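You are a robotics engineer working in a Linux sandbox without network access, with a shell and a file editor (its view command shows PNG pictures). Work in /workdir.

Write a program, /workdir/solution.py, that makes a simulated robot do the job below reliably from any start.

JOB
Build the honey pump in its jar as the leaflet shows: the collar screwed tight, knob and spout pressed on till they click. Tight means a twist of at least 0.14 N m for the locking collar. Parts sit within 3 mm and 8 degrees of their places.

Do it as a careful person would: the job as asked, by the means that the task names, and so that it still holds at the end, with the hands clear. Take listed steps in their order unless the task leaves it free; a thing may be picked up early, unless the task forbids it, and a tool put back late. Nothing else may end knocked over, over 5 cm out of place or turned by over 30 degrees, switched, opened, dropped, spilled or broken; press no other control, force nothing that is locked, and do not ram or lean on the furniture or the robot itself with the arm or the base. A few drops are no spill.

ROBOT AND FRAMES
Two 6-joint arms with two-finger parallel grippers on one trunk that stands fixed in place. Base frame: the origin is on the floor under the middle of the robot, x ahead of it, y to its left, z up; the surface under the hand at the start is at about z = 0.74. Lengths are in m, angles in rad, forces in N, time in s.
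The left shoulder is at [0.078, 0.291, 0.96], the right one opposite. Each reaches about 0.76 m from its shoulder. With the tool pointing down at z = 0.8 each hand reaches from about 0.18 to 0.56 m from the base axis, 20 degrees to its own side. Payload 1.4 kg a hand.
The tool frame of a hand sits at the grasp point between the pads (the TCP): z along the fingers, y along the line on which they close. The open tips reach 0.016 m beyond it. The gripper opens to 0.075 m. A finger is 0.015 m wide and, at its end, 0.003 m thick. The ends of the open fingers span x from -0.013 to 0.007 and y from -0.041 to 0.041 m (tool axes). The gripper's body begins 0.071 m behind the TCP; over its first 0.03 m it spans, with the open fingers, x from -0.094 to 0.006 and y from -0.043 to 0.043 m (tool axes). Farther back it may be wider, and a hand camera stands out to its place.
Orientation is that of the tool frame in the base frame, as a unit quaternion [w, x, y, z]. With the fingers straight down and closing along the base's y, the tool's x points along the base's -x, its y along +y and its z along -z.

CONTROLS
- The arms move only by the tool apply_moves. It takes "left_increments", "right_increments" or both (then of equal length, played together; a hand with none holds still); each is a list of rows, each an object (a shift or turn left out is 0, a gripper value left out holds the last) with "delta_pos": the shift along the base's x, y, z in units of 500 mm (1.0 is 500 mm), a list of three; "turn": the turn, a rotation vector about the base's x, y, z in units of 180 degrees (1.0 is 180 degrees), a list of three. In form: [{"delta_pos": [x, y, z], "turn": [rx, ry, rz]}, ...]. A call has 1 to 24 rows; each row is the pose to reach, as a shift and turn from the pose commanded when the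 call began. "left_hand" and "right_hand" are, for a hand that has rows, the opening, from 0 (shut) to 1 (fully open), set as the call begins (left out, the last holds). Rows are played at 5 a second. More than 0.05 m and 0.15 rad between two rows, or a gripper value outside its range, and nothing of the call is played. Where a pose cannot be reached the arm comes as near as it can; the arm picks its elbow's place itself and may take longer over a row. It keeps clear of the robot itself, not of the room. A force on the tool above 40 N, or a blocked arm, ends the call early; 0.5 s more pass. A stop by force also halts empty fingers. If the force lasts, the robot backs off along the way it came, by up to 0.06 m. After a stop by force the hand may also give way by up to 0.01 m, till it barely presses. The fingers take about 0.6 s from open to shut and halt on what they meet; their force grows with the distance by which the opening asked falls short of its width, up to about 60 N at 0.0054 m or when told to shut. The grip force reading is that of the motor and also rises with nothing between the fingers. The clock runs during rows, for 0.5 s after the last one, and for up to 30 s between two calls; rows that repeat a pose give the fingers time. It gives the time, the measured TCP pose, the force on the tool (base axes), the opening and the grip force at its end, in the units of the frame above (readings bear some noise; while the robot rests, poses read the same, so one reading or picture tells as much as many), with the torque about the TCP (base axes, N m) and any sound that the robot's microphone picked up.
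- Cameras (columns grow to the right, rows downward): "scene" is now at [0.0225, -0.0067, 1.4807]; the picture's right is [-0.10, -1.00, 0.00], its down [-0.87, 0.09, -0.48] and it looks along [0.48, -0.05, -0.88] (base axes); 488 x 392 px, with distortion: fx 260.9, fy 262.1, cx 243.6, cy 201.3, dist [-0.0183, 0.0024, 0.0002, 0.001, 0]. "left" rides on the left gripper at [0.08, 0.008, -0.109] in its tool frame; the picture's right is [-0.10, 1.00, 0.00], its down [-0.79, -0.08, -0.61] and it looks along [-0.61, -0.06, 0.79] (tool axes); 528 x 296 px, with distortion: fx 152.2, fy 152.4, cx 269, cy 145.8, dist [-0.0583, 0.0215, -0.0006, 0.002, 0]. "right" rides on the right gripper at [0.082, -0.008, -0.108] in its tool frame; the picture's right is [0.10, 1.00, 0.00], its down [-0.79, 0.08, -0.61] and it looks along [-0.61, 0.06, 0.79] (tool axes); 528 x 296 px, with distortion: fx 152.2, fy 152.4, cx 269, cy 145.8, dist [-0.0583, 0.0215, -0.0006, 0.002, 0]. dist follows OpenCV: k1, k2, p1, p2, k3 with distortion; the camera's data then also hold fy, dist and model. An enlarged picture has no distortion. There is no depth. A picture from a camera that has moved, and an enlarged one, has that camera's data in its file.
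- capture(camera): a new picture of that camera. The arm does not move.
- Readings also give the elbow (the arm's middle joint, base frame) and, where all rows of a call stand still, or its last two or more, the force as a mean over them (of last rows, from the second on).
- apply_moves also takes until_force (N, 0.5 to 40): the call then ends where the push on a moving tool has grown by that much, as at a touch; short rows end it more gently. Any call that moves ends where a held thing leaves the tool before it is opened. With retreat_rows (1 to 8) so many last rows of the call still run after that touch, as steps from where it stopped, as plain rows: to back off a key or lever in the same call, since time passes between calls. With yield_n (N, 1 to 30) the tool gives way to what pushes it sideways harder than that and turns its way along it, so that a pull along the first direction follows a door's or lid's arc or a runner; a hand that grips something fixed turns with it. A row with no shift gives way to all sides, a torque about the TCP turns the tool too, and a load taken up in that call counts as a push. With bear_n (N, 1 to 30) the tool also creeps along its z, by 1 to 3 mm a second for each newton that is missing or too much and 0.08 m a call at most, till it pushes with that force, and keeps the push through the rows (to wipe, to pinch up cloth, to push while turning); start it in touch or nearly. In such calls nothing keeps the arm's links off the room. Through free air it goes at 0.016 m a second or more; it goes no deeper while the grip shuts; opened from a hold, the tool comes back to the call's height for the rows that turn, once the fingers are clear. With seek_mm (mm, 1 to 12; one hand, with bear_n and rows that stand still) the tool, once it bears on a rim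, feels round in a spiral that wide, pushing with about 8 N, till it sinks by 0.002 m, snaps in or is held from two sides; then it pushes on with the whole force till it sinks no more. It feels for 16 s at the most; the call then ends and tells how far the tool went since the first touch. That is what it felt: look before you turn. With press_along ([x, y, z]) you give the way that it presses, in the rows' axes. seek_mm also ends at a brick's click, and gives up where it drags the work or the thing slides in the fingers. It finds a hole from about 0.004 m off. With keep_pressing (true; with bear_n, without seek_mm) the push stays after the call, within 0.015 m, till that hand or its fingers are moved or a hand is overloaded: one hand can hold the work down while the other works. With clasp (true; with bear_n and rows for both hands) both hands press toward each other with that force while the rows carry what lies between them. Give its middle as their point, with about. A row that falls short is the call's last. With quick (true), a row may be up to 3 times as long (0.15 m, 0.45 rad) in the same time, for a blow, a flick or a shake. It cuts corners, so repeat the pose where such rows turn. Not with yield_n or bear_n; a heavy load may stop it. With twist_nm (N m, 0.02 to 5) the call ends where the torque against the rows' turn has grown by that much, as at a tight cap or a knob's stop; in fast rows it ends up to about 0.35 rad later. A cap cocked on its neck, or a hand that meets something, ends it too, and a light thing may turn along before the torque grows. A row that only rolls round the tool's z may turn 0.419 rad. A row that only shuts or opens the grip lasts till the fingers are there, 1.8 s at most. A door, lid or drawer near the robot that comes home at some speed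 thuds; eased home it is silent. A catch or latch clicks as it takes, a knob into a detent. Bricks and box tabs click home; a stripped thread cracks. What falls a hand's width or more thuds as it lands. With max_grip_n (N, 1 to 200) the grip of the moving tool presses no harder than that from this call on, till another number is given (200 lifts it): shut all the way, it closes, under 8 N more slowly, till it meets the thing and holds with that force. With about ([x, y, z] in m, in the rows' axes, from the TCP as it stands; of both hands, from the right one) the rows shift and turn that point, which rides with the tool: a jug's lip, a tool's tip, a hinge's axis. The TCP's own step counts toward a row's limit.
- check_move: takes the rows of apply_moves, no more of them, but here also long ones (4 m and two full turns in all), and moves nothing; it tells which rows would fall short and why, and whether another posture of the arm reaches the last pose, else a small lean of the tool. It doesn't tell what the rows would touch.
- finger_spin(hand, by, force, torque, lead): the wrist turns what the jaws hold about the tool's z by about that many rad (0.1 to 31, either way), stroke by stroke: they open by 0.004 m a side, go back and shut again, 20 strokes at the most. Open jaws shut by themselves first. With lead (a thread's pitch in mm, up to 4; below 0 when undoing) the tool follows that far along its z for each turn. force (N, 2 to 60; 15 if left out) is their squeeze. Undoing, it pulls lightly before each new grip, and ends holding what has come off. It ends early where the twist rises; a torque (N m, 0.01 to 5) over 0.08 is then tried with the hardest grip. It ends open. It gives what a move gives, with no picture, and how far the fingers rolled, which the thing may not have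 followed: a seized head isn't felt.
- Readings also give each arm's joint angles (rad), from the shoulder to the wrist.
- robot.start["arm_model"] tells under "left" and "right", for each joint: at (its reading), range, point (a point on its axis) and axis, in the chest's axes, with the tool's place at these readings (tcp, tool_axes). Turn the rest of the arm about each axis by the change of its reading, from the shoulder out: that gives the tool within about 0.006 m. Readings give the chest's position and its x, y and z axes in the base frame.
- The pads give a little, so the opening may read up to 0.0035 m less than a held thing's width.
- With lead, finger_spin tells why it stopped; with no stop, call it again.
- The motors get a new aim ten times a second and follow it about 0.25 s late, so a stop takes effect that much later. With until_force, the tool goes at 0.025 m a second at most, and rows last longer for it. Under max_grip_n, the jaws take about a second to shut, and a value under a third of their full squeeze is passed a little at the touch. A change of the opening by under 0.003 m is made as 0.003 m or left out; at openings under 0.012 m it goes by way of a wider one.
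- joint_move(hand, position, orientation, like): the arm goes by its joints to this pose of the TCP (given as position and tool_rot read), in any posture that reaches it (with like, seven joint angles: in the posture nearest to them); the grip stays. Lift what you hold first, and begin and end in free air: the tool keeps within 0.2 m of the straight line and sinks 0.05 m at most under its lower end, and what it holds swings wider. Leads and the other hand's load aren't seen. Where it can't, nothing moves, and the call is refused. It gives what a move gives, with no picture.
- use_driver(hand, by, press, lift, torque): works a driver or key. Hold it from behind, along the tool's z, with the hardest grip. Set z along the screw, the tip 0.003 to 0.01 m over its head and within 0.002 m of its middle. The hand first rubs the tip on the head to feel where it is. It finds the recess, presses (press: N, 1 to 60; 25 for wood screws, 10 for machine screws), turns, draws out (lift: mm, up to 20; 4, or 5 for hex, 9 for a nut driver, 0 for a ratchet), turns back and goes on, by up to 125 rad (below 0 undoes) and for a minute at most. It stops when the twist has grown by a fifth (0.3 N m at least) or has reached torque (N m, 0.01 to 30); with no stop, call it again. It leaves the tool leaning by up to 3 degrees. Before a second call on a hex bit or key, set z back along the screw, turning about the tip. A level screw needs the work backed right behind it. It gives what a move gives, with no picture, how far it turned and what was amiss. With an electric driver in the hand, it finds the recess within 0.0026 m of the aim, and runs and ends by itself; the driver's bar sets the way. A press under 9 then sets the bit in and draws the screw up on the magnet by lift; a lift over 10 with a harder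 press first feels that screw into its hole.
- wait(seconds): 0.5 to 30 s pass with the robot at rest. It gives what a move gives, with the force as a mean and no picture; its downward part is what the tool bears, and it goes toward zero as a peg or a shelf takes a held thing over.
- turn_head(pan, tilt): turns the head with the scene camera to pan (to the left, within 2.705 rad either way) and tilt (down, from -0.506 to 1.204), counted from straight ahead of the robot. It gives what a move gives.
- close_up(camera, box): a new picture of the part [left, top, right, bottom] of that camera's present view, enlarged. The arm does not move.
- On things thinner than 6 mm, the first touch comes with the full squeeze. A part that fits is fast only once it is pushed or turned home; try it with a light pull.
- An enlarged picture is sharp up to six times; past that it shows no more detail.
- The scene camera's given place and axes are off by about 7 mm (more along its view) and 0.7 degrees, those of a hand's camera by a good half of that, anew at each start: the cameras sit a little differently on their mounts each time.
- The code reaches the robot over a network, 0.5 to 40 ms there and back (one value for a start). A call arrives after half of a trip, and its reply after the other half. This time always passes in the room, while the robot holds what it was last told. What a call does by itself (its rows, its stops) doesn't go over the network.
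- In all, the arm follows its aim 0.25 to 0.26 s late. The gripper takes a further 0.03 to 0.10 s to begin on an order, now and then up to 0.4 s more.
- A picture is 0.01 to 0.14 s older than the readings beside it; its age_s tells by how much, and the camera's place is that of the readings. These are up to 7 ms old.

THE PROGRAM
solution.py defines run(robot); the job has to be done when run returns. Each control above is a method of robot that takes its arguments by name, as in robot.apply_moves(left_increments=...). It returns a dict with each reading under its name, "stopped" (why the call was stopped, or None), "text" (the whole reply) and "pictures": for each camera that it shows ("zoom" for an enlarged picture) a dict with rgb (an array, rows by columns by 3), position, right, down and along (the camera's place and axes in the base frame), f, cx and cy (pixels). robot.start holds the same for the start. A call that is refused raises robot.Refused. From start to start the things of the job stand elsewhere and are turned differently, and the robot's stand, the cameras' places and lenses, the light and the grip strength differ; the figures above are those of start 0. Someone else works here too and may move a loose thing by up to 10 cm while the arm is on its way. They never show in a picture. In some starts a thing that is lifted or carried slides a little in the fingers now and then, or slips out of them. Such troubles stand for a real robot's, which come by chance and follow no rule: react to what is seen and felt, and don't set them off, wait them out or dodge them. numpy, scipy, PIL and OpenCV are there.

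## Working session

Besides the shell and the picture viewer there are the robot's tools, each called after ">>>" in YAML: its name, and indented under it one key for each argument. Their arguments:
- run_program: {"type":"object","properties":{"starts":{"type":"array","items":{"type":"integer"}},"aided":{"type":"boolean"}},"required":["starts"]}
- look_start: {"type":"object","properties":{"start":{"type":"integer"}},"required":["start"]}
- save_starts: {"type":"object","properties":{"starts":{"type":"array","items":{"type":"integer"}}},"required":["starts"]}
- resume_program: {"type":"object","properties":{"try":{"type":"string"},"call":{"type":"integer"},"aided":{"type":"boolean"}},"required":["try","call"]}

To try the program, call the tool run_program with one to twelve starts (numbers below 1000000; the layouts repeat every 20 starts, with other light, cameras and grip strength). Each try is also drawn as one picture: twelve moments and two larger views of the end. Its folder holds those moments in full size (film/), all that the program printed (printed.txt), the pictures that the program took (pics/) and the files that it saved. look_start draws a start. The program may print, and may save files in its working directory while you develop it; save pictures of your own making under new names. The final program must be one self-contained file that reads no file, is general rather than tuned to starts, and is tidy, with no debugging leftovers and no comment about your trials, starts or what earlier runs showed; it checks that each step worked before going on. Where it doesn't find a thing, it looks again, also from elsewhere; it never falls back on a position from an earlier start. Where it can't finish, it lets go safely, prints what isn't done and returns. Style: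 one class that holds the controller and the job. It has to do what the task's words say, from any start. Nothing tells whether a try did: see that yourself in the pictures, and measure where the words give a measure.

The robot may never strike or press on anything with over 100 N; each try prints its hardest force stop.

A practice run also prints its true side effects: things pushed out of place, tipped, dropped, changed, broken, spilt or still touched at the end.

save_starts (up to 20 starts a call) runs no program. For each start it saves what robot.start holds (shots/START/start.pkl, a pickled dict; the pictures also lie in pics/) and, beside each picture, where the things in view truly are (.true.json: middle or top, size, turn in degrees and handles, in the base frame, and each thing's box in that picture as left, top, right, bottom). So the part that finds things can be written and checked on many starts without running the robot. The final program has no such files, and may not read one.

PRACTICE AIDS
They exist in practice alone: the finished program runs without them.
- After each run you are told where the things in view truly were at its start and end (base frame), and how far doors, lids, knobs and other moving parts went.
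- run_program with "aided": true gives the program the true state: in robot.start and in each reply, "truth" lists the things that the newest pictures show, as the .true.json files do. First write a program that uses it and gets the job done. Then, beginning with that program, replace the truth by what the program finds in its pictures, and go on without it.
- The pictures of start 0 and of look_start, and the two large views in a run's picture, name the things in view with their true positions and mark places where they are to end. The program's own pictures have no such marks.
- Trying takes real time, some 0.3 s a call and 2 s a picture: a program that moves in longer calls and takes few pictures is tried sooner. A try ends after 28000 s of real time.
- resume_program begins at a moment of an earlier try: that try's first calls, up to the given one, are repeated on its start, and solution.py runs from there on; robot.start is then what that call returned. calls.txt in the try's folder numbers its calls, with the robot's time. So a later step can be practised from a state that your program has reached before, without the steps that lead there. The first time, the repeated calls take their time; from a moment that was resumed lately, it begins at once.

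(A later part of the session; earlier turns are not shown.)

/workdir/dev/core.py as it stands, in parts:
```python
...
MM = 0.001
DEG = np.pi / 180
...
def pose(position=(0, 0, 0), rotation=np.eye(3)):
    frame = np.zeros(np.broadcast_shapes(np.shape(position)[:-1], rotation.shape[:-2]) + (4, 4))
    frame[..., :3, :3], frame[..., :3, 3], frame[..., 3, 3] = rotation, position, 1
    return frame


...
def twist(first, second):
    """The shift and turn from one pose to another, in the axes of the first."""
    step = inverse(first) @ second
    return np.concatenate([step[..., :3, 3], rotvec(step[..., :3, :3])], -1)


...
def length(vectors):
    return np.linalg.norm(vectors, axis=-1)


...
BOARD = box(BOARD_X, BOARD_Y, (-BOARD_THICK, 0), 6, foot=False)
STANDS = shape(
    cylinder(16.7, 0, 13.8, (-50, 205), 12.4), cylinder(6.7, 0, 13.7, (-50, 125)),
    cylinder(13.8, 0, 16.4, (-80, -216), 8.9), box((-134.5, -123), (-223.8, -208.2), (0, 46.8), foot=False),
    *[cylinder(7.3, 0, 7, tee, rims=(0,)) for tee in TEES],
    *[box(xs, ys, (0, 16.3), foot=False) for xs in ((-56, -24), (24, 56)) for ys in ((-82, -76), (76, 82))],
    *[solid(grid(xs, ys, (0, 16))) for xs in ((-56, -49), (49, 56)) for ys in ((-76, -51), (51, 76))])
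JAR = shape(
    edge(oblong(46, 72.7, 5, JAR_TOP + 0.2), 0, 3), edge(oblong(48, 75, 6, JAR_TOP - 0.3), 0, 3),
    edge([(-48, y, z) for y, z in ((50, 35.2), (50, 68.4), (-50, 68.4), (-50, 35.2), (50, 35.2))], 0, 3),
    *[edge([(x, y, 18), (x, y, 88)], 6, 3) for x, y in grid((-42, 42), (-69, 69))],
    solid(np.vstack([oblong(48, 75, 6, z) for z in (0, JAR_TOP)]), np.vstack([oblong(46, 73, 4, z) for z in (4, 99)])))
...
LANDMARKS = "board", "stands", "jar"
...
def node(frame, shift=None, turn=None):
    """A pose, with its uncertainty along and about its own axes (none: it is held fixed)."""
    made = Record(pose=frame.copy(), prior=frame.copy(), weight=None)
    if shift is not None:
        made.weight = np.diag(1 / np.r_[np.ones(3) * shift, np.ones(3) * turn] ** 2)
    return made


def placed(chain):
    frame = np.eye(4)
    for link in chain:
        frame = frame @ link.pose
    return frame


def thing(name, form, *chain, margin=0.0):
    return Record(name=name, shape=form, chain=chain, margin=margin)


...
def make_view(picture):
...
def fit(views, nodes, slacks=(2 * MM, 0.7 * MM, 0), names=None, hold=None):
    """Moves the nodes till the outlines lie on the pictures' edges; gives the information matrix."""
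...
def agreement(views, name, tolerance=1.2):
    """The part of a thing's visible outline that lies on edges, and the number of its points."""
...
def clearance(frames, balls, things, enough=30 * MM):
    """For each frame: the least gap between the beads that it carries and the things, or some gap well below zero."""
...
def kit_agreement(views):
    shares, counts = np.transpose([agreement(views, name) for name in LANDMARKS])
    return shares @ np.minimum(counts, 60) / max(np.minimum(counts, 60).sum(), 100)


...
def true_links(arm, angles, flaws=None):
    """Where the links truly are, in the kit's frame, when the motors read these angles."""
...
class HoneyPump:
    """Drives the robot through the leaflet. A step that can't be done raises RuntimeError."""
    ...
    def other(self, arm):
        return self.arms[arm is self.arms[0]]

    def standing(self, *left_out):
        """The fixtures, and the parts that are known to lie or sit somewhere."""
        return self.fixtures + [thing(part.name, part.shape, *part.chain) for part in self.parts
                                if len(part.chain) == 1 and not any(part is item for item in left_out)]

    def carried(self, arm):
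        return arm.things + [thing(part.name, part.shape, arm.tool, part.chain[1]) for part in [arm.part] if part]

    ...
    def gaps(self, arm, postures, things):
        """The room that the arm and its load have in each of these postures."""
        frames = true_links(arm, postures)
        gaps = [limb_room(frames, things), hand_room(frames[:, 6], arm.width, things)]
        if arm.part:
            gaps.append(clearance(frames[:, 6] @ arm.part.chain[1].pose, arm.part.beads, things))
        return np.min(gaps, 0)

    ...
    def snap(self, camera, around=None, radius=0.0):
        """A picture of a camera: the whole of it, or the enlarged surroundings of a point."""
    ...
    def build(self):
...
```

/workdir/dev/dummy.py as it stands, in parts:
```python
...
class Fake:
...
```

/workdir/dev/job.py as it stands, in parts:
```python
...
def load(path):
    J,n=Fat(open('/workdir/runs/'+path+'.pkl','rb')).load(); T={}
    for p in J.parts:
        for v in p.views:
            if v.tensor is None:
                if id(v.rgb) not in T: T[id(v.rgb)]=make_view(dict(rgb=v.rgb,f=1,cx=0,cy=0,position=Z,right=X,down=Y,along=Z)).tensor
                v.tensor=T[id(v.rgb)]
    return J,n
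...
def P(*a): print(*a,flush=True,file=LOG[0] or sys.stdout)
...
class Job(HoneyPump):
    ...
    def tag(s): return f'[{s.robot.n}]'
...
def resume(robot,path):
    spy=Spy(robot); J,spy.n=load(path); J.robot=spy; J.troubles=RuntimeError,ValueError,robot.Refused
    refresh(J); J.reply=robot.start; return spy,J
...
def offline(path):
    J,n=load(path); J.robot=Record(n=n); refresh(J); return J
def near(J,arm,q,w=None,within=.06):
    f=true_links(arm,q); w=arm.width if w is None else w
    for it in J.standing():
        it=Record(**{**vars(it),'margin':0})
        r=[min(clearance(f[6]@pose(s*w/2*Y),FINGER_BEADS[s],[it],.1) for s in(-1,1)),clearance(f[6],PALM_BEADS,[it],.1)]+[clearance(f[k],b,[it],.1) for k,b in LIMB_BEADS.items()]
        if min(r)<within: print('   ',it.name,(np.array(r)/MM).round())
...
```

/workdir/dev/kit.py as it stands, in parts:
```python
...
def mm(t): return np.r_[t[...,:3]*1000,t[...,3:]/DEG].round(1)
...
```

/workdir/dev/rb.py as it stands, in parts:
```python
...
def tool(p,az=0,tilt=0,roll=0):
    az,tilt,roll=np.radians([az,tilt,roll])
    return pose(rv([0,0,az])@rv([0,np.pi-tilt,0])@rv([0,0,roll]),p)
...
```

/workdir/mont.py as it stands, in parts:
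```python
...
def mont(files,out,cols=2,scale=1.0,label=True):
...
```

```bash
cd /workdir; export OMP_NUM_THREADS=1 OPENBLAS_NUM_THREADS=1; cat > dev/asdummy.py <<'E'
import sys; sys.path.insert(0,'/workdir/dev')
from dummy import *
def as_dummy(path):
    J=offline(path); J.__class__=Dummy; f=Fake(); f.n=J.robot.n; J.robot=f; J.troubles=(RuntimeError,ValueError)
    J.most_troubles=1; J.references=False; J.verbose=0; J.rows=0; J.target=None; J.strokes=0
    J.real={p.name:placed(p.chain) for p in J.parts}
    return J
E
cat > /tmp/r1.py <<'E'
import sys; sys.path.insert(0,'/workdir/dev')
from asdummy import *
J=as_dummy(sys.argv[1])
orig=HoneyPump.find_route
def fr(s,arm,goal,strays=0):
    r=orig(s,arm,goal,strays)
    if r is None:
        things=s.standing()+s.carried(s.other(arm))
        print('NO ROUTE',arm.name,strays,arm.angles.round(2),goal.round(2),'gaps',s.gaps(arm,np.array([arm.angles,goal]),things)/MM)
        if strays:
            for q in (arm.angles,goal):
                near(s,arm,q,within=.03)
                if arm.part:
                    f=true_links(arm,q)[6]@arm.part.chain[1].pose
                    print('  part at',(f[:3,3]/MM).round(),[(it.name,round(float(clearance(f,arm.part.beads,[it]))/MM)) for it in things if clearance(f,arm.part.beads,[it])<.03])
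            pickle.dump((arm.angles,goal),open('/tmp/q.pkl','wb')); sys.exit()
    return r
HoneyPump.find_route=fr
J.build()
E
python3 /tmp/r1.py 051_start17/plunger 2>&1 | tail -30; python3 /tmp/r1.py 051_start14/plunger 2>&1 | tail -20
```

```text
[290] plan lid right [15.13  0.93] w 9.5 tilt 45 head -43  at [  65.4 -206.1    0. ] [  -0.    -0.  -132.6] 1s
NO ROUTE right 0 [ 0.09  1.08  0.97  0.57 -0.56  0.66] [ 0.21  0.67  1.74  0.12  0.45 -0.51] gaps [30.      0.7474]
NO ROUTE right 150 [ 0.09  1.08  0.97  0.57 -0.56  0.66] [ 0.21  0.67  1.74  0.12  0.45 -0.51] gaps [30.      0.7474]
  part at [  65. -206.   45.] []
    stands [ 35.  25. 100. 100. 100.]
    jar [ 18.  34. 100. 100.  77.]
  part at [-105.  -20.   45.] [('stands', 29), ('jar', 1), ('body', 8), ('knob', 25)]
[233] plan lid right [9.51 0.87] w 9.5 tilt 38 head -14  at [  76.5 -175.6    0. ] [  -0.    -0.  -103.9] 2s
NO ROUTE right 0 [ 0.34  1.01  1.03  0.55 -0.36  0.49] [ 0.85  0.77  1.44  0.57 -0.55  0.92] gaps [30.     -0.6093]
NO ROUTE right 150 [ 0.34  1.01  1.03  0.55 -0.36  0.49] [ 0.85  0.77  1.44  0.57 -0.55  0.92] gaps [30.     -0.6093]
  part at [  76. -176.   44.] [('stands', 29)]
  part at [-115.    0.   45.] [('stands', 29), ('jar', -1), ('body', 19)]
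```

```bash
cd /workdir; for s in 1 4 9 12 14; do echo == $s; grep "stroke\|twist_test\|torque grew\|watch collar\|TROUBLE tighten" runs/051_start$s/log.txt | head -24 | sed "s/the commanded pose is now the measured one//; s/  */ /g; s/(.*hand): the torque grew by the amount asked;//" | cut -c1-120 | tr '\n' ';' ; echo; done
```

```text
== 1
[539] watch collar 0.51 [ -1.1 18.1 100.7] [-0.01 -0. 1. ] [0.6 0.28 0.7 ];[555] !! ['stopped in row 3  '] ;[559] stroke right 25 inf;[566] twist_test -0.02;[573] stroke right 25 0.07;[580] stroke right 25 0.02;[587] stroke right 25 0.01;[594] stroke right 25 0.03;[601] stroke right 25 0.05;[608] twist_test 0.00;[615] stroke right 25 0.05;[622] stroke right 25 0.04;[629] stroke right 25 0.24;[636] twist_test 0.21;[643] stroke right 25 0.38;[650] twist_test 0.39;[656] watch collar 0.69 [-3.4 18.9 97.8] [-0. -0.02 1. ] [0.69 0. ];[656] TROUBLE tighten_collar RuntimeError('the collar is tight, but not down on the lid') tighten;[667] !! ['stopped in row 24  '] ;[670] stroke right 25 inf;[677] twist_test 0.42;[684] watch collar 0.69 [-2. 19.2 96.5] [-0.01 -0.02 1. ] [0.69 0. ];
== 4
[511] watch collar 0.61 [ 0.3 20. 100.5] [-0.01 -0.01 1. ] [0.65 0.53 0.67];[526] stroke right 25 0.01;[533] stroke right 25 0.05;[540] stroke right 25 0.01;[547] stroke right 25 0.03;[554] stroke right 25 0.05;[561] stroke right 25 0.05;[568] twist_test -0.01;[575] stroke right 25 0.03;[582] stroke right 25 0.03;[589] stroke right 25 0.26;[596] twist_test 0.21;[600] !! ['stopped in row 4  '] ;[604] stroke right 25 inf;[611] twist_test -0.02;[615] !! ['stopped in row 3  '] ;[618] stroke right 25 inf;[625] twist_test 0.05;[629] !! ['stopped in row 3  '] ;[633] stroke right 25 inf;[640] twist_test 0.07;[644] !! ['stopped in row 2  '] ;[647] stroke right 25 inf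;[654] twist_test 0.07;
== 9
[499] watch collar 0.73 [ 0.3 19.8 100.4] [-0.01 0.01 1. ] [0.66 0.78 0.77];[514] stroke right 25 0.0;[521] stroke right 25 0.05;[528] stroke right 25 0.06;[535] stroke right 25 0.03;[542] stroke right 25 0.04;[549] stroke right 25 0.05;[556] twist_test 0.02;[563] stroke right 25 0.02;[570] stroke right 25 0.03;[577] stroke right 25 0.26;[584] twist_test 0.19;[591] stroke right 25 0.44;[598] twist_test 0.62;[604] watch collar 0.68 [ 0.7 20.5 94.8] [-0.01 0. 1. ] [0.68 0.69];
== 12
[529] watch collar 0.72 [ -0.6 19.6 100.9] [-0.01 0. 1. ] [0.72 0.72 0.73];[553] stroke left 25 0.04;[560] stroke left 25 0.03;[567] stroke left 25 0.05;[574] stroke left 25 0.08;[581] stroke left 25 0.05;[588] stroke left 25 0.08;[595] twist_test 0.02;[602] stroke left 25 0.05;[609] stroke left 25 0.06;[616] stroke left 25 0.22;[623] twist_test 0.15;[627] !! ['stopped in row 6  '] ;[631] stroke left 25 inf;[638] twist_test 0.51;[646] watch collar 0.68 [ 1. 19.8 94.7] [-0.02 0. 1. ] [0.6 0.75];
== 14
[393] watch collar 0.61 [ 0.5 20. 100.4] [ 0. -0.01 1. ] [0.75 0.39 0.79];[409] stroke left 25 0.03;[416] stroke left 25 0.04;[423] stroke left 25 0.05;[430] stroke left 25 0.07;[437] stroke left 25 0.05;[444] stroke left 25 0.08;[451] twist_test 0.01;[458] stroke left 25 0.11;[465] stroke left 25 0.03;[472] stroke left 25 0.22;[479] twist_test 0.52;[485] watch collar 0.73 [ 0.1 20.1 95.6] [-0.01 -0. 1. ] [0.71 0.75];
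```

```bash
cd /workdir; cat runs/051_start1/printed.txt | tail -30; ./lg 051_start1 380 620 200 | grep -v "line_up\|glide" | head -70
```

```text
Trouble: the collar is tight, but not down on the lid.
Trouble: the ring was not where it had been.
Trouble: the ring slipped out of the fingers.
Trouble: the ring is not home.
Trouble: the fingers missed the part.
CRASH KeyError('too many troubles')
real 2198 cpu 168
[384] in, offset [0. 0.2 -31.9] helpers 1
[391] watch plunger 0.56 [-1. 20. 84.8] [-0.01 -0.01 1.] [0.8 0.7 0.27]
[391] DONE install_plunger t=562
[395] confirm lid right 0.37 agree 0.76 0.9/0 [-0.8 -0.1 -0. -0. -0. -0.3]
[395] plan lid right [17.8 0.91] w 48.8 tilt 1 head 3 at [-17.2 -227.3 0.] [-0. -0. -177.4] 1s
[399] confirm lid right 0.30 agree 0.83 0.8/0 [0.1 0. 0. 0. -0. 0.1]
[403] grasp 48.8 -> 49.3 52N
[407] measure lid slip [-1.7 0. -0.3 0.1 -0.5 -0.9] at [-15.9 -227.2 44.2] [-0.2 -0.] agree [0.77 0.73]
[412] set_down True [-23.7 -148.4 1.9] [0.2 -0.4 80.3] (np.float64(inf),)
[415] confirm lid right 0.39 agree 0.85 80.2/0 [1.1 1.4 -1.9 0.1 0.4 -1.7]
[415] plan lid right [10.52 1.06] w 48.8 tilt 52 head 79 at [-24.9 -147.1 0.] [0. 0. 78.6] 1s
[420] confirm lid right 0.31 agree 0.74 79.6/0 [-0.6 -0.1 0. 0. -0. -0.1]
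[428] grasp 48.8 -> 49.1 51N
[432] measure lid slip [-0.9 0.7 0.4 -0.6 0.1 0.2] at [-24.2 -145.4 45.8] [0.6 0.1] agree [0.84 0.81]
[432] put lid right tilt 53 head -1 20.0 cost 9.0
[440] measure lid slip [-0.3 -0.3 0.9 -0.4 0.1 -0.2] at [3. 3.9 201.3] [-1. -0.3] agree [0.79 0.61 0.82] host [-2.1 -1.8 4.6] [-0.1 -0.1 -1.8]
[447] measure lid slip [-0.4 0.6 1.6 0.6 -0.3 -0.5] at [-0.8 5.4 161.2] [-0.3 0.6] agree [0.61 0.78 0.81] host [-1.4 -1.5 4.7] [-0.1 -0.1 0.1]
[461] measure lid slip [-0.1 -0.1 -0.7 -0.6 -0.1 0.3] at [-1.2 -1.2 121.8] [-0.1 -0.6] agree [0.75 0.55 0.68] host [-1.7 -1.5 4.6] [-0.1 -0.1 0.7]
[463] in, offset [-0.1 -0.9 -21.] helpers 1
[470] watch lid 0.69 [-1.8 -1.8 91.2] [-0.4 0.2 -0.2] [0.54 0.78 0.79]
[470] DONE install_lid t=666
[474] confirm collar right 0.28 agree 0.53 1.5/0 [-1.6 0.6 -0. -0. 0. 31.7]
[474] plan collar right [2.14 1.15] w 42.3 tilt 30 head -82 at [-115.6 -247.4 0.] [-0. 0. 1.] 0s
[478] confirm collar right 0.34 agree 0.71 1.4/0 [-0.6 0. 0. -0. -0. 0.1]
[482] grasp 42.3 -> 42.1 52N
[486] measure collar slip [-1.6 0.6 1.1 -0.5 -0.4 0.2] at [-114.3 -249.2 45.6] [-0.1 0.2] agree [0.83 0.87]
[486] put collar right tilt 30 head 30 14.0 cost 1.0
[495] measure collar slip [-2.5 -0.2 3.4 0.4 -1.1 -0.2] at [2.5 16.8 169.5] [-1.2 0.2] agree [0.62 0.55 0.22] host [0.1 19.3 84.] [-0.05 -0.04 1.]
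[502] measure collar slip [1.7 -0.2 -2.3 1.3 1.7 -0.7] at [-6.2 14.7 150.6] [1.3 2.2] agree [0.74 0.31 0.72] host [0.5 19.6 88.7] [-0.07 -0.06 1.]
[508] measure collar slip [-0.3 0. 0.7 -0. 0.5 -0.1] at [-6. 14.2 136.5] [1.2 0.2] agree [0.64 0.31 0.59] host [-0.2 -3.1 4.6] [-0.1 -0.1 2.]
[516] measure collar slip [0.6 -0. -0.9 0.2 -0.5 -0.] at [-0.3 16.2 122.9] [-0.5 -0.2] agree [0.69 0.3 0.62] host [-1.1 -2.2 4.6] [-0.1 -0.1 3.3]
[524] measure collar slip [0.7 0.2 -1.2 -1. -0. 0.6] at [-3.7 17.9 121.5] [0.7 -1.] agree [0.78 0.13 0.71] host [-1.5 -2.3 4.5] [-0.1 -0.1 3.1]
[530] measure collar slip [0.1 0.1 -0.2 -0.3 -0.3 0.2] at [-2.5 18.1 122.4] [-0.1 -0.7] agree [0.71 0.2 0.78] host [-1. -2.3 4.5] [-0.1 -0.1 3.7]
[532] in, offset [-0.2 -0.4 -14.8] helpers 1
[539] watch collar 0.51 [-1.1 18.1 100.7] [-0.01 -0. 1.] [0.6 0.28 0.7]
[539] DONE install_collar t=739
[555] !! ['stopped in row 3 (right hand): the torque grew by the amount asked; the commanded pose is now the measured one'] 
[559] stroke right 25 inf
[566] twist_test -0.02
[573] stroke right 25 0.07
[580] stroke right 25 0.02
[587] stroke right 25 0.01
[594] stroke right 25 0.03
[601] stroke right 25 0.05
[608] twist_test 0.00
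[615] stroke right 25 0.05
```

```bash
cd /workdir; export OMP_NUM_THREADS=1 OPENBLAS_NUM_THREADS=1; ls runs/051_start1/pics | head -12; ls runs/051_start1/pics | wc -l; cat runs/051_start1/pics/$(ls runs/051_start1/pics | grep zoom.json | head -1); grep -c . runs/051_start1/calls.txt
```

```text
000_left.json
000_left.png
000_right.json
000_right.png
000_scene.json
000_scene.png
003_scene.json
003_scene.png
004_zoom.json
004_zoom.png
005_zoom.json
005_zoom.png
812
{"position": [0.0275, -0.0067, 1.4857], "right": [-0.092, -0.9958, 0.0], "down": [-0.8395, 0.0775, -0.5378], "along": [0.5355, -0.0495, -0.8431], "f": 1015.7, "cx": 11.5, "cy": 201.0, "age_s": 0.037}985
```

```bash
cd /workdir; export OMP_NUM_THREADS=1 OPENBLAS_NUM_THREADS=1; cat > dev/drift.py <<'E'
"""how the jar moved in the scene camera's zooms of a run"""
import sys; sys.path.insert(0,'/workdir/dev')
from job import *
run=sys.argv[1]; J=offline(run+'/find_parts'); cam=J.scene.chain[0].prior
s0=json.load(open(f'/workdir/runs/{run}/pics/004_zoom.json'))
kit=node(np.eye(4),np.array([5,5,.01])*MM,np.array([.01,.01,2])*DEG); jar=node(np.eye(4),np.array([3,3,.01])*MM,np.array([.01,.01,2])*DEG)
for f in sorted(glob.glob(f'/workdir/runs/{run}/pics/*_zoom.json')):
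    d=json.load(open(f))
    if length(np.subtract(d['position'],s0['position']))>.01: continue
    d['rgb']=cv2.imread(f[:-4]+'png')[:,:,::-1]; v=make_view(d); v.chain=(node(cam),)
    v.things=[thing('board',BOARD,kit),thing('stands',STANDS,kit),thing('jar',JAR,jar)]
    for n in kit,jar: n.prior=n.pose
    fit([v],[kit,jar],np.array([3,2,1,.5,0])*MM)
    print(f[-13:-10],mm(twist(np.eye(4),kit.pose))[[0,1,5]],mm(twist(np.eye(4),jar.pose))[[0,1,5]],np.round([agreement([v],n) for n in LANDMARKS],2).tolist())
E
python3 dev/drift.py 051_start1
```

```text
004 [ 0.5 -0.1 -0.1] [-0.  -0.1  0. ] [[0.7, 131.0], [0.8, 216.0], [0.79, 318.0]]
005 [0.2 0.3 0. ] [ 0.1 -0.4 -0.3] [[0.79, 127.0], [0.82, 341.0], [0.83, 259.0]]
006 [ 0.7 -0.2 -0.2] [-0.2 -0.1 -0. ] [[0.64, 66.0], [0.84, 176.0], [0.82, 358.0]]
007 [-0.3  0.2 -0. ] [-0.2 -0.4 -0.2] [[0.75, 66.0], [0.82, 295.0], [0.78, 322.0]]
008 [ 0.5 -0.1 -0.1] [ 0.  -0.1 -0. ] [[0.71, 131.0], [0.79, 216.0], [0.78, 316.0]]
009 [0.2 0.3 0. ] [ 0.2 -0.4 -0.2] [[0.8, 133.0], [0.8, 341.0], [0.83, 267.0]]
010 [ 0.7 -0.2 -0.2] [-0.1 -0.2 -0. ] [[0.64, 66.0], [0.85, 175.0], [0.83, 358.0]]
011 [-0.3  0.3 -0. ] [-0.2 -0.4 -0.2] [[0.75, 66.0], [0.81, 295.0], [0.78, 328.0]]
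051 [-0.3  0.4 -0. ] [-0.3 -0.6 -0.4] [[0.73, 46.0], [0.68, 46.0], [0.68, 154.0]]
079 [0.  0.6 0. ] [-0.1 -0.5 -0.7] [[0.8, 34.0], [0.75, 198.0], [0.32, 364.0]]
089 [1.9 0.  0.9] [ 0.2 -0.2 -0.2] [[0.44, 24.0], [0.75, 89.0], [0.58, 522.0]]
096 [0.2 0.6 0.2] [ 0.  -0.5 -0.3] [[0.46, 24.0], [0.75, 175.0], [0.55, 522.0]]
012 [-4.9 -2.2  1.6] [-5.1 -2.9  0.7] [[0.93, 131.0], [0.74, 213.0], [0.57, 322.0]]
013 [-5.1 -1.8  1.8] [-5.3 -1.5  1.2] [[0.97, 131.0], [0.84, 340.0], [0.7, 273.0]]
014 [-4.8 -2.3  1.5] [-5.5 -2.7  0.9] [[0.98, 67.0], [0.77, 175.0], [0.58, 364.0]]
015 [-5.8 -1.9  1.7] [-5.5 -1.6  1.1] [[0.97, 64.0], [0.83, 294.0], [0.53, 324.0]]
110 [0.2 0.6 0.1] [-0.  -0.4 -0.3] [[1.0, 24.0], [0.64, 175.0], [0.32, 522.0]]
133 [0.6 0.8 0.2] [ 0.4 -2.1 -0.1] [[0.61, 43.0], [0.56, 313.0], [0.13, 154.0]]
141 [0.3 0.9 0. ] [ 0.2 -0.3 -0.2] [[0.88, 23.0], [0.76, 79.0], [0.59, 520.0]]
172 [ 1.2 -1.2  1.9] [ 0.2 -0.3 -0.2] [[0.31, 70.0], [0.25, 278.0], [0.0, 1.0]]
180 [-6.3 -2.9  1.6] [-6.2 -2.4  1.6] [[0.69, 24.0], [0.79, 81.0], [0.65, 520.0]]
208 [-5.8 -2.   1.6] [-7.6 -2.   1.1] [[0.79, 77.0], [0.51, 340.0], [0.09, 179.0]]
216 [-6.4 -2.9  1.6] [-6.5 -2.4  1.5] [[0.83, 23.0], [0.72, 61.0], [0.7, 502.0]]
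230 [-6.2 -2.9  1.6] [-6.4 -2.4  1.5] [[0.87, 24.0], [0.77, 84.0], [0.68, 521.0]]
241 [-6.2 -2.9  1.6] [-6.4 -2.4  1.6] [[0.71, 24.0], [0.79, 84.0], [0.61, 520.0]]
269 [-6.5 -2.1  1.5] [-6.4 -2.4  1.6] [[0.94, 60.0], [0.89, 173.0], [0.0, 0.0]]
277 [-6.3 -2.8  1.6] [-6.5 -2.5  1.5] [[0.58, 24.0], [0.73, 50.0], [0.69, 469.0]]
291 [-6.4 -2.9  1.6] [-6.5 -2.5  1.5] [[0.63, 23.0], [0.7, 61.0], [0.68, 502.0]]
301 [-6.2 -2.9  1.6] [-6.5 -2.5  1.5] [[0.69, 24.0], [0.79, 76.0], [0.7, 519.0]]
313 [-6.1 -2.9  1.6] [-6.4 -2.5  1.5] [[0.62, 24.0], [0.77, 70.0], [0.7, 516.0]]
325 [-6.2 -2.9  1.6] [-6.3 -2.6  1.5] [[0.6, 24.0], [0.76, 65.0], [0.7, 509.0]]
338 [-6.3 -2.9  1.6] [-6.4 -2.6  1.5] [[0.57, 23.0], [0.76, 71.0], [0.69, 518.0]]
348 [-6.2 -3.   1.6] [-6.3 -2.6  1.5] [[0.59, 24.0], [0.76, 70.0], [0.7, 517.0]]
361 [-6.3 -2.9  1.6] [-6.4 -2.6  1.5] [[0.58, 23.0], [0.75, 71.0], [0.69, 518.0]]
380 [-6.2 -3.1  1.6] [-6.1 -2.8  1.5] [[0.6, 24.0], [0.76, 70.0], [0.7, 517.0]]
393 [-6.4 -3.   1.6] [-6.3 -2.7  1.4] [[0.6, 23.0], [0.71, 61.0], [0.68, 503.0]]
404 [-6.1 -3.   1.6] [-6.2 -2.8  1.5] [[0.58, 24.0], [0.77, 70.0], [0.7, 517.0]]
413 [-6.2 -3.   1.6] [-6.2 -2.8  1.5] [[0.63, 24.0], [0.77, 70.0], [0.69, 517.0]]
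431 [-6.2 -3.   1.6] [-6.3 -2.8  1.5] [[0.58, 24.0], [0.76, 94.0], [0.66, 522.0]]
447 [-5.3 -2.6  1.2] [-6.3 -2.5  1.8] [[0.5, 68.0], [0.81, 200.0], [0.91, 54.0]]
474 [-5.4 -2.5  1.3] [-6.  -2.7  1.4] [[0.56, 71.0], [0.77, 212.0], [0.77, 245.0]]
482 [-6.4 -2.8  1.6] [-6.6 -2.8  1.7] [[0.98, 26.0], [0.74, 32.0], [0.63, 307.0]]
489 [-6.2 -1.6  1.6] [-6.  -2.6  1.5] [[0.82, 23.0], [0.73, 51.0], [0.47, 490.0]]
504 [-6.1 -2.9  1.7] [-6.5 -2.5  1.6] [[0.59, 23.0], [0.72, 89.0], [0.47, 522.0]]
513 [-6.2 -1.7  1.6] [-6.2 -2.4  1.6] [[0.45, 29.0], [0.8, 167.0], [0.49, 522.0]]
529 [-5.6 -2.4  1.3] [-6.2 -2.4  1.6] [[0.57, 68.0], [0.72, 185.0], [0.0, 0.0]]
539 [-6.1 -2.8  1.6] [-2.  -4.6  0.7] [[0.35, 23.0], [0.72, 45.0], [0.32, 399.0]]
546 [-6.1 -3.1  1.5] [-5.  -3.9  0.2] [[0.49, 23.0], [0.71, 45.0], [0.4, 450.0]]
552 [-5.9 -2.9  1.5] [-6.1 -2.3  1.6] [[0.48, 24.0], [0.74, 89.0], [0.47, 522.0]]
560 [-6.2 -2.9  1.5] [-6.3 -2.5  1.6] [[0.57, 23.0], [0.73, 95.0], [0.47, 522.0]]
568 [-6.3 -2.9  1.6] [-6.3 -2.5  1.6] [[0.58, 23.0], [0.74, 95.0], [0.47, 522.0]]
574 [-6.3 -2.9  1.6] [-6.3 -2.5  1.6] [[0.59, 23.0], [0.74, 95.0], [0.47, 522.0]]
584 [-6.4 -2.9  1.7] [-6.1 -2.6  1.2] [[0.48, 24.0], [0.72, 118.0], [0.47, 522.0]]
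706 [-11.4  -4.1  -0.7] [-6.7 -2.   0.3] [[0.0, 23.0], [0.55, 108.0], [0.25, 522.0]]
735 [-7.  -1.6  1.2] [-6.7 -1.5  1. ] [[0.0, 23.0], [0.55, 135.0], [0.25, 522.0]]
744 [-5.9 -2.2  1.4] [-6.1 -2.8  0.4] [[0.9, 131.0], [0.74, 213.0], [0.59, 323.0]]
745 [-6.1 -1.9  1.6] [-6.3 -1.7  1.1] [[0.93, 132.0], [0.83, 340.0], [0.7, 267.0]]
746 [-5.7 -2.4  1.3] [-6.3 -2.8  0.5] [[0.98, 67.0], [0.77, 184.0], [0.6, 360.0]]
747 [-6.7 -2.   1.5] [-6.4 -1.6  0.9] [[0.97, 65.0], [0.84, 294.0], [0.54, 324.0]]
782 [-5.6 -2.   1.8] [-6.4 -1.6  0.9] [[0.36, 54.0], [0.72, 185.0], [0.0, 0.0]]
790 [-5.1 -2.7  1.8] [-5.5 -2.1  1.1] [[0.96, 24.0], [0.66, 93.0], [0.48, 522.0]]
792 [-4.9 -2.2  1.6] [-5.2 -2.8  0.6] [[0.89, 131.0], [0.75, 213.0], [0.58, 315.0]]
793 [-5.1 -1.8  1.8] [-5.3 -1.5  1.2] [[0.92, 132.0], [0.82, 340.0], [0.67, 284.0]]
794 [-4.8 -2.3  1.5] [-5.4 -2.7  0.7] [[0.98, 67.0], [0.8, 179.0], [0.59, 360.0]]
795 [-5.7 -1.8  1.7] [-5.4 -1.5  1.1] [[0.97, 64.0], [0.84, 294.0], [0.54, 331.0]]
826 [-4.7 -2.2  1.6] [-4.8 -2.9  0.3] [[0.62, 73.0], [0.71, 214.0], [0.55, 186.0]]
833 [-5.3 -1.4  1.7] [-1.9 -1.2  0.1] [[0.85, 24.0], [0.73, 37.0], [0.29, 363.0]]
839 [-5.1 -1.5  1.7] [-4.7 -1.1  0.1] [[0.79, 24.0], [0.71, 45.0], [0.4, 406.0]]
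849 [-5.2 -2.8  1.8] [-5.6 -2.2  1.2] [[0.95, 24.0], [0.71, 98.0], [0.47, 522.0]]
855 [-5.3 -2.6  1.8] [-5.6 -2.2  1.2] [[0.95, 24.0], [0.65, 96.0], [0.48, 522.0]]
857 [-4.9 -2.2  1.6] [-5.2 -2.8  0.7] [[0.91, 131.0], [0.74, 213.0], [0.57, 322.0]]
858 [-5.2 -1.8  1.8] [-5.4 -1.5  1.2] [[0.92, 132.0], [0.84, 340.0], [0.69, 274.0]]
859 [-4.9 -2.2  1.5] [-5.5 -2.6  0.9] [[0.98, 67.0], [0.79, 178.0], [0.59, 364.0]]
860 [-5.7 -1.9  1.7] [-5.5 -1.5  1.1] [[0.97, 64.0], [0.84, 294.0], [0.53, 324.0]]
895 [-5.3 -2.2  1.6] [-5.1 -2.8  0.6] [[0.59, 56.0], [0.7, 214.0], [0.64, 212.0]]
903 [-5.3 -1.6  1.8] [-4.4 -1.1  0.1] [[0.62, 24.0], [0.69, 43.0], [0.39, 386.0]]
911 [-5.2 -1.4  1.6] [-4.5 -1.1  0. ] [[0.51, 24.0], [0.68, 45.0], [0.41, 417.0]]
920 [-5.4 -2.7  1.9] [-5.6 -2.1  1.2] [[0.62, 24.0], [0.71, 92.0], [0.47, 522.0]]
959 [-5.3 -1.8  1.6] [-5.5 -1.8  1.5] [[0.57, 44.0], [0.81, 133.0], [0.63, 17.0]]
964 [-11.3  -1.2   1.8] [-4.1  0.1 -1.1] [[0.28, 24.0], [0.28, 29.0], [0.18, 303.0]]
976 [-12.5  -0.2   2.5] [-5.   1.3 -0.7] [[0.02, 22.0], [0.13, 36.0], [0.15, 382.0]]
989 [-4.5  3.8  4.4] [-1.8 -0.5  1.6] [[0.1, 23.0], [0.06, 55.0], [0.03, 415.0]]
992 [-5.  -2.2  1.6] [-5.2 -2.9  0.7] [[0.93, 131.0], [0.73, 213.0], [0.57, 322.0]]
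993 [-5.1 -1.7  1.8] [-5.3 -1.5  1.2] [[0.96, 131.0], [0.83, 340.0], [0.7, 273.0]]
994 [-4.8 -2.3  1.5] [-5.5 -2.7  0.9] [[0.98, 67.0], [0.77, 175.0], [0.58, 364.0]]
995 [-5.7 -1.9  1.7] [-5.5 -1.6  1.1] [[0.97, 64.0], [0.84, 294.0], [0.53, 324.0]]
```

```bash
cd /workdir; ./lg 051_start1 85 190 200; sed -n '138,182p' runs/051_start1/calls.txt | tr '\n' ';'; ls runs/051_start1/pics | sed -n '1,2000p' | grep png | awk -F_ '$1>=135 && $1<=182' | tr '\n' ' '
```

```text
[85] line_up 2 [-3.9 -0.2 -1.9] -> [0.1 0.3 -0.3]
[87] in, offset [0.7 0.5 -13.4] helpers 1
[94] watch body 0.69 [0.8 0.9 4.2] [-0. -0. -0.4] [0.73 0.66 0.]
[94] DONE install_body t=142
[98] confirm first ball left 0.55 agree 0.94 [0.1 -0.2 0.5 0. 0. 0.]
[98] plan first ball right [2.03 0.72] w 16.0 tilt 45 head 45 at [-125.4 114.9 14.8] [0. 0. 1.] 0s
[104] confirm first ball right 0.31 agree 0.79 [-0.4 -0.7 -0.9 0. 0. 0.]
[108] line_up 2 [1.4 -1. -0.] -> [-0.7 -0.8 -0.3]
[110] grasp 16.0 -> 14.9 16N
[114] measure first ball slip [-3.5 0.3 1.8 0. 0. 0.] at [-124.7 115.9 58.6] [0.4 0.3] agree [0.9 0.]
[114] put first ball right tilt 45 head 30 -4.0 cost 0.7
[121] measure first ball slip [0.6 -0.2 -0.7 -0. 0. -0.] at [-0.1 22.6 149.5] [-0.3 -0.] agree [0.78 0.81 0.] host [-0.1 0.8 4.2] [-0. -0. 0.7]
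[123] in, offset [-0.8 -0.4 3.] helpers 1
[124] !! ['heard: thud'] 
[129] peer first ball True n 73 spot 30 rim 192/203 ratio 0.15 eye [1. 18. 286.]
[129] DONE install_first_ball t=197
[134] confirm second ball left 0.45 agree 0.88 [-0.5 -0. 0.9 0. 0. 0.]
[134] plan second ball right [2.13 0.84] w 16.0 tilt 45 head 45 at [-125.3 205.8 13.2] [0. 0. 1.] 0s
[140] confirm second ball right 0.33 agree 0.84 [0.4 -0.4 -0.2 0. 0. 0.]
[142] line_up 1 [0.1 2.4 1.3] -> [1.5 0.7 0.9]
[145] grasp 16.0 -> 14.9 22N
[149] measure second ball slip [-1.2 0.3 1.1 -0. 0. -0.] at [-123.6 209.3 64.1] [0. -0.9] agree [0.84 0.]
[149] put second ball right tilt 45 head 31 -4.0 cost 0.7
[156] measure second ball slip [-1. -0. 1.5 -0. 0. -0.] at [-1.3 -23.5 135.6] [0.5 0.2] agree [0.7 0.45 0.] host [-1.6 0.6 4.2] [0. -0.1 2.1]
[158] in, offset [1.2 0.1 4.2] helpers 1
[164] peer second ball True n 73 spot 25 rim 158/190 ratio 0.16 eye [6. -25. 280.]
[164] DONE install_second_ball t=254
[168] confirm spring left 0.17 agree 0.46 5.4/0 [3.5 1.7 -0. 0. 0. -83.3]
[168] plan spring right [1.29 0.61] w 22.0 tilt 53 head 32 at [-93.2 139.5 55.] [0. -0. -1.] 1s
[173] confirm spring right 0.10 agree 0.33 5.7/0 [-0.4 0.2 0. 0. 0. -1.8]
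[177] grasp 22.0 -> 21.2 15N
[181] measure spring slip [-0.8 0.3 -5.7 1.3 -0.1 -0.3] at [-98.2 136.7 99.2] [0.4 -1.2] agree [0.61 0.]
[181] put spring right tilt 53 head 34 30.0 cost 0.7
[189] measure spring slip [-1. 0.4 2.5 1.2 -0.3 0.4] at [2.4 18.9 194.6] [0.5 -0.2] agree [0.56 0.44 0.62] host [0.5 -0.5 4.1] [-0. -0.1 1.6]
138 219.4 s apply_moves;139 219.5 s capture;140 219.6 s close_up;141 221.5 s apply_moves;142 223.2 s apply_moves;143 224.6 s apply_moves;144 227.0 s apply_moves;145 227.8 s apply_moves;146 229.6 s apply_moves;147 229.6 s capture;148 229.7 s close_up;149 229.8 s close_up;150 233.9 s apply_moves;151 238.5 s apply_moves;152 238.5 s capture;153 238.6 s close_up;154 238.7 s capture;155 238.8 s close_up;156 238.9 s close_up;157 240.4 s apply_moves;158 241.2 s apply_moves;159 242.7 s apply_moves;160 244.4 s apply_moves;161 249.0 s apply_moves;162 253.8 s apply_moves;163 253.8 s capture;164 253.9 s close_up;165 257.6 s apply_moves;166 261.0 s apply_moves;167 261.0 s capture;168 261.1 s close_up;169 264.9 s apply_moves;170 268.2 s apply_moves;171 273.4 s apply_moves;172 273.4 s capture;173 273.5 s close_up;174 275.4 s apply_moves;175 276.6 s apply_moves;176 278.3 s apply_moves;177 279.6 s apply_moves;178 281.3 s apply_moves;179 281.4 s capture;180 281.5 s close_up;181 281.6 s close_up;182 284.2 s apply_moves;137_right.png 138_zoom.png 139_left.png 140_zoom.png 141_zoom.png 149_right.png 150_zoom.png 155_left.png 156_zoom.png 162_right.png 163_zoom.png 170_right.png 171_zoom.png 172_zoom.png 176_right.png 177_zoom.png 178_left.png 179_zoom.png 180_zoom.png 
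```

```bash
cd /workdir; grep "== state" runs/051_start1/log.txt | head -4; cat > solution.py <<'E'
import sys; sys.path.insert(0,'/workdir/dev')
from job import *
def check(s,tag):
    n=s.robot.n; v=s.snap(s.scene,(-.03,0,.02),.3); s.robot.n=n
    kit=node(np.eye(4),np.array([8,8,.01])*MM,np.array([.01,.01,2])*DEG); v.chain=(node(s.scene.chain[0].prior),)
    v.things=[thing(i.name,i.shape,kit) if i.name in LANDMARKS else i for i in v.things]
    fit([v],[kit],np.array([8,5,3,2,1,.5,0])*MM,LANDMARKS)
    P(s.tag(),'BOARD',tag,mm(twist(np.eye(4),kit.pose))[[0,1,5]],'%.2f'%kit_agreement([v]),[(a.tool.pose[:3,3]/MM).round() for a in s.arms],[s.reply[a.name+'_wrist_force'] for a in s.arms])
send=Job.send
def send2(s,arm,aims,**o):
    r=send(s,arm,aims,**o); check(s,' < '.join(f.name for f in traceback.extract_stack()[-3:-6:-1]))
    if s.robot.n>151: raise KeyError
    return r
def run(robot):
    LOG[0]=open('log.txt','w'); spy,J=resume(robot,'051_start1/first_ball'); J.references,J.most_troubles,J.verbose=False,1,1
    check(J,'start'); Job.send=send2
    try: J.build()
    except KeyError: pass
E
```

```text
== state find_parts at call 27
== state body at call 94
== state first_ball at call 129
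== state second_ball at call 164
```

>>> resume_program:
  try: "051_start1"
  call: 129

```text
start 1: the program ran to its end; ended at 241 s after 38 calls; force stops 0; side effects: hp knob on the floor; hp ball is still touched; picture: runs/052_start1/film.png
truly, at the start (base frame, m): pump body middle [0.669, 0.083, 0.81], turned 71.0 degrees; valve ball middle [0.44, 0.12, 0.768], turned -90.0 degrees; valve ball middle [0.44, 0.03, 0.768], turned -90.0 degrees; pump spring middle [0.477, 0.053, 0.781], turned 20.0 degrees; pump plunger middle [0.496, 0.197, 0.782], turned 69.0 degrees; jar lid middle [0.547, -0.312, 0.768], turned 93.0 degrees; portion ring middle [0.381, -0.305, 0.745], turned 59.0 degrees; locking collar middle [0.45, -0.331, 0.767], turned -20.0 degrees; pump knob middle [0.385, -0.04, 0.761], turned -153.0 degrees; pump spout middle [0.392, -0.21, 0.766], turned 19.0 degrees; honey jar middle [0.565, -0.085, 0.799], turned -90.0 degrees; pump board middle [0.535, -0.085, 0.77], turned -90.0 degrees
truly, at the end (base frame, m): pump body middle [0.558, -0.087, 0.814], turned -88.0 degrees; valve ball middle [0.561, -0.113, 0.889], turned -104.0 degrees; pump spring middle [0.466, 0.048, 0.781], turned 22.0 degrees; pump plunger middle [0.496, 0.197, 0.782], turned 69.0 degrees; jar lid middle [0.547, -0.315, 0.768], turned 95.0 degrees; portion ring middle [0.381, -0.305, 0.745], turned 59.0 degrees; locking collar middle [0.45, -0.337, 0.767], turned -19.0 degrees; pump knob middle [0.992, 0.382, 0.019], turned -155.0 degrees; pump spout middle [0.389, -0.218, 0.766], turned 20.0 degrees; honey jar middle [0.558, -0.088, 0.799], turned -88.0 degrees; pump board middle [0.528, -0.089, 0.77], turned -88.0 degrees; pump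 leaflet middle [0.852, -0.062, 0.873], turned -97.0 degrees; green staff t-shirt middle [0.55, -0.505, 0.784], its own corners (two of the hem, then the upper outer ends) [[0.454, -0.523, 0.742], [0.565, -0.489, 0.741], [0.456, -0.603, 0.749], [0.474, -0.443, 0.741]], the middle of its top edge [0.656, -0.535, 0.746], 12% lying open
```

```bash
cd /workdir; cat runs/052_start1/log.txt | sed 's/  */ /g; s/array//g' | cut -c1-220
```

```text
[129] BOARD start [-0.3 0.2 0. ] 0.80 [([-314., 581., 275.]), ([-25., 78., 166.])] [[0.7, 1.4, -0.2], [0.5, -1.4, -0.1]]
[131] BOARD follow < park < view_closely [-0.4 0.1 0. ] 0.79 [([-315., 581., 275.]), ([-317., -412., 276.])] [[-0.5, 0.6, 0.6], [0.6, -0.2, 0.5]]
[132] BOARD follow < go_to_watch < view_closely [-0.4 0.1 0. ] 0.79 [([-117., 282., 126.]), ([-317., -412., 276.])] [[-2.2, 0.7, 0.0], [0.6, -0.2, -0.1]]
[134] confirm second ball left 0.48 agree 0.90 [-0.5 -0. 0.8 0. 0. 0. ]
[134] plan second ball right [2.13 0.84] w 16.0 tilt 45 head 45 at [-125.2 205.8 13.2] [0. 0. 1.] 0s
[135] BOARD set_fingers < pick < bring [-0.5 0.1 0. ] 0.78 [([-117., 283., 126.]), ([-318., -411., 276.])] [[-0.8, -0.2, -0.4], [-0.7, -0.2, -0.3]]
[136] BOARD follow < park < travel [-0.4 0.1 0. ] 0.78 [([-317., 580., 279.]), ([-318., -411., 276.])] [[0.0, -0.6, 0.1], [0.8, 0.2, 0.2]]
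[138] BOARD follow < travel < pick [-0.8 -0.1 -0. ] 0.75 [([-317., 580., 279.]), ([-156., 174., 48.])] [[0.7, -0.2, 0.4], [-1.0, 0.4, 0.7]]
[140] confirm second ball right 0.30 agree 0.85 [ 0.3 -0.3 -0.2 0. 0. 0. ]
[141] BOARD glide < glide < close_in [-0.8 -0.1 -0. ] 0.74 [([-318., 580., 279.]), ([-144., 187., 40.])] [[0.0, 0.6, 0.1], [-1.9, -1.8, 1.2]]
[142] BOARD glide < glide < close_in [-0.9 -0.3 -0. ] 0.58 [([-318., 580., 279.]), ([-132., 201., 20.])] [[0.3, 0.1, -0.3], [-1.8, -1.2, 0.4]]
[143] BOARD line_up < line_up < close_in [-0.8 -0.2 0. ] 0.59 [([-318., 581., 279.]), ([-130., 200., 21.])] [[-0.3, 0.3, 0.1], [-2.2, -0.5, 0.6]]
[144] BOARD line_up < line_up < close_in [-0.8 -0.2 0. ] 0.59 [([-318., 581., 279.]), ([-132., 197., 19.])] [[1.5, 0.7, -1.1], [-1.2, -1.5, 0.3]]
[145] BOARD line_up < line_up < close_in [-0.9 -0.3 -0. ] 0.58 [([-318., 581., 279.]), ([-131., 198., 19.])] [[0.2, 1.1, 0.8], [-1.5, -0.7, -0.1]]
[145] line_up 3 [-0.4 1.8 0.6] -> [ 0.3 -0.8 -0.7]
[146] BOARD set_fingers < grasp < grasp [-0.8 -0.3 -0. ] 0.58 [([-318., 581., 279.]), ([-130., 199., 19.])] [[0.7, 1.1, -0.2], [-0.9, 0.4, 0.2]]
[147] BOARD set_fingers < grasp < grasp [-0.9 -0.3 -0. ] 0.58 [([-318., 581., 279.]), ([-130., 199., 19.])] [[0.8, 0.7, 0.1], [-1.5, -0.3, 1.1]]
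[147] grasp 16.0 -> 14.9 21N
[148] BOARD glide < glide < lift [-8. -3.2 1.6] 0.65 [([-318., 581., 279.]), ([-132., 203., 72.])] [[0.7, 0.2, 0.7], [0.2, 1.3, 0.5]]
[151] measure second ball slip [-0.8 0.2 0.8 -0. 0. -0. ] at [-124. 211.7 67.3] [ 0.5 -1.7] agree [0.82 0. ]
[151] put second ball right tilt 45 head 31 -4.0 cost 0.7
[152] !! ['heard: thud'] 
[152] BOARD follow < travel < put [-7.6 -2.4 1.7] 0.76 [([-318., 581., 279.]), ([-11., -32., 142.])] [[0.9, 0.5, 1.0], [-2.0, -1.3, 0.2]]
[152] TROUBLE install_second_ball KeyError() drive < follow < travel < put < install
Traceback (most recent call last):
 File "/workdir/dev/job.py", line 51, in logged
 try: step(*a)
 ~~~~^^^^
 File "/workdir/dev/job.py", line 102, in install
 super().install(part)
 ~~~~~~~~~~~~~~~^^^^^^
 File "/workdir/dev/core.py", line 1938, in install
 self.leave(arm, self.put(arm, turn, depth))
 ~~~~~~~~^^^^^^^^^^^^^^^^^^
 File "/workdir/dev/job.py", line 82, in put
 h=super().put(arm,turn,depth); P(s.tag(),' in, offset',(s.offset(arm,arm.part.seat.gates[-1],turn)/MM).round(1),'helpers',len(h)); return h
 File "/workdir/dev/core.py", line 1794, in put
 self.travel(arm, self.tool_over(arm, gates[0], turn, HOVER))
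 ~~~~~~~~~~~^^^^^^^^^^^^^^^^^^^^^^^^^^^^^^^^^^^^^^^^^^^^^^^^^
 File "/workdir/dev/core.py", line 1278, in travel
 if not self.follow(arm, motor_angles(arm, tool)):
 ~~~~~~~~~~~^^^^^^^^^^^^^^^^^^^^^^^^^^^^^^
 File "/workdir/dev/core.py", line 1266, in follow
 arrived = self.drive(arm, route, 0.7 if arm.part else 1.0)
 File "/workdir/dev/core.py", line 1190, in drive
 return self.send(arm, aims[1:], **options)
 ~~~~~~~~~^^^^^^^^^^^^^^^^^^^^^^^^^^
 File "solution.py", line 12, in send2
 if s.robot.n>151: raise KeyError
 ^^^^^^^^^^^^^^
KeyError
```

View /workdir/runs/052_start1/film.png

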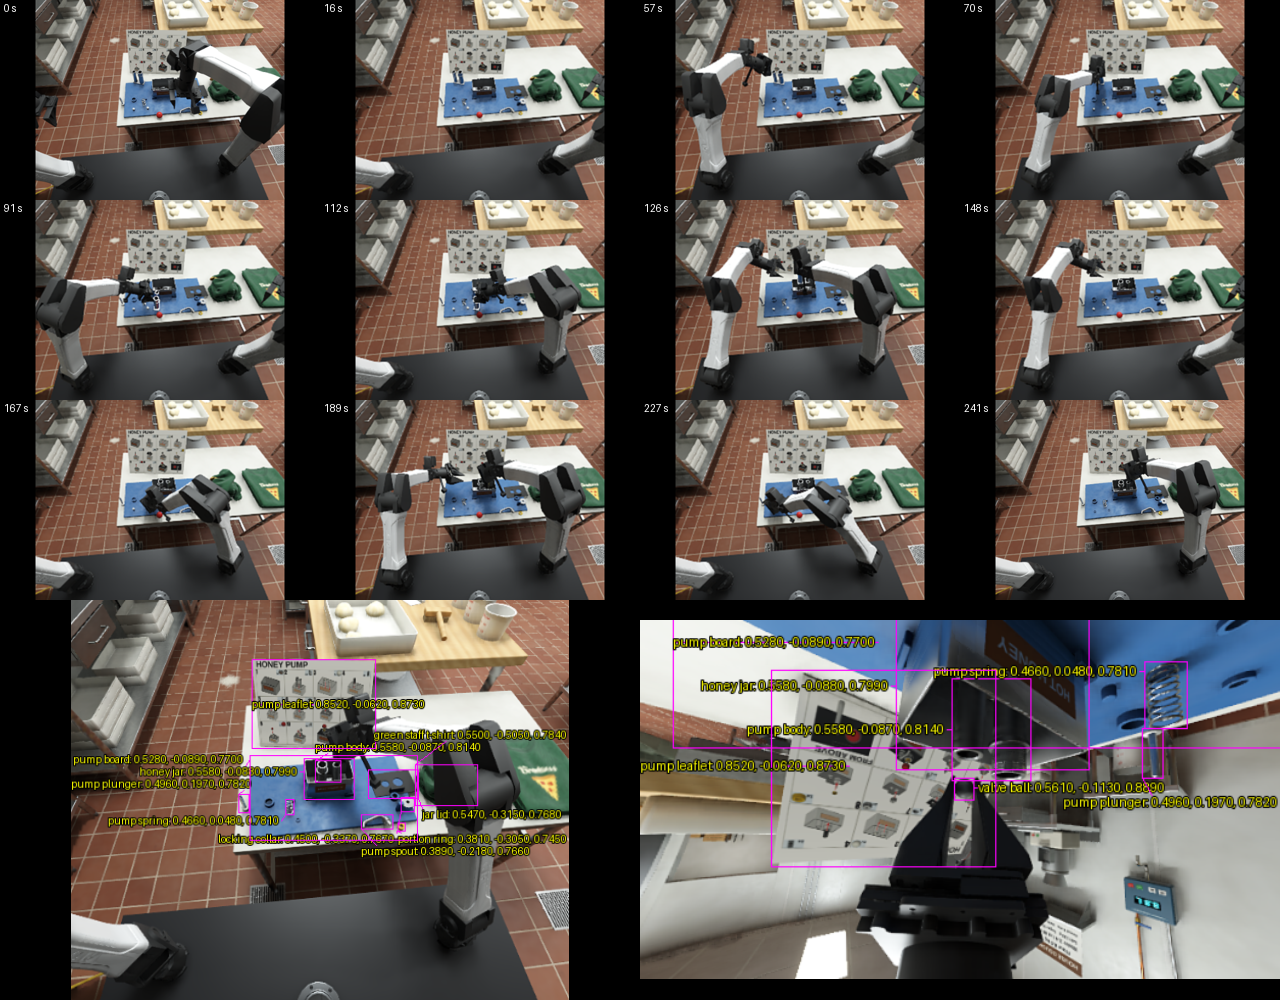

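```bash
cd /workdir; tail -16 runs/052_start1/calls.txt; cat > solution.py <<'E'
import sys; sys.path.insert(0,'/workdir/dev')
from job import *
def run(robot):
    ims=[]
    for k in range(9):
        r=robot.apply_moves(right_increments=[{'delta_pos':[0,0,.006/.5*(k>0)]}]*3)
        print(k,r['right_position'],r['right_wrist_force'],r['right_width'],r['right_grasp_force'],[l for l in r['text'].split('\n') if 'heard' in l])
        if k in(0,3,5,8): ims.append(robot.close_up(camera='right',box=[225,120,313,170])['pictures']['zoom']['rgb'][:,:,::-1])
    mont(ims,'lift.png',2,1)
E
```

```text
152 227.0 s close_up
153 228.9 s apply_moves
154 228.9 s close_up
155 230.8 s apply_moves
156 230.8 s close_up
157 233.4 s apply_moves
158 233.4 s close_up
159 234.3 s apply_moves
160 234.3 s close_up
161 236.2 s apply_moves
162 236.2 s close_up
163 236.4 s capture
164 236.5 s close_up
165 236.6 s close_up
166 240.9 s apply_moves
167 240.9 s close_up
```

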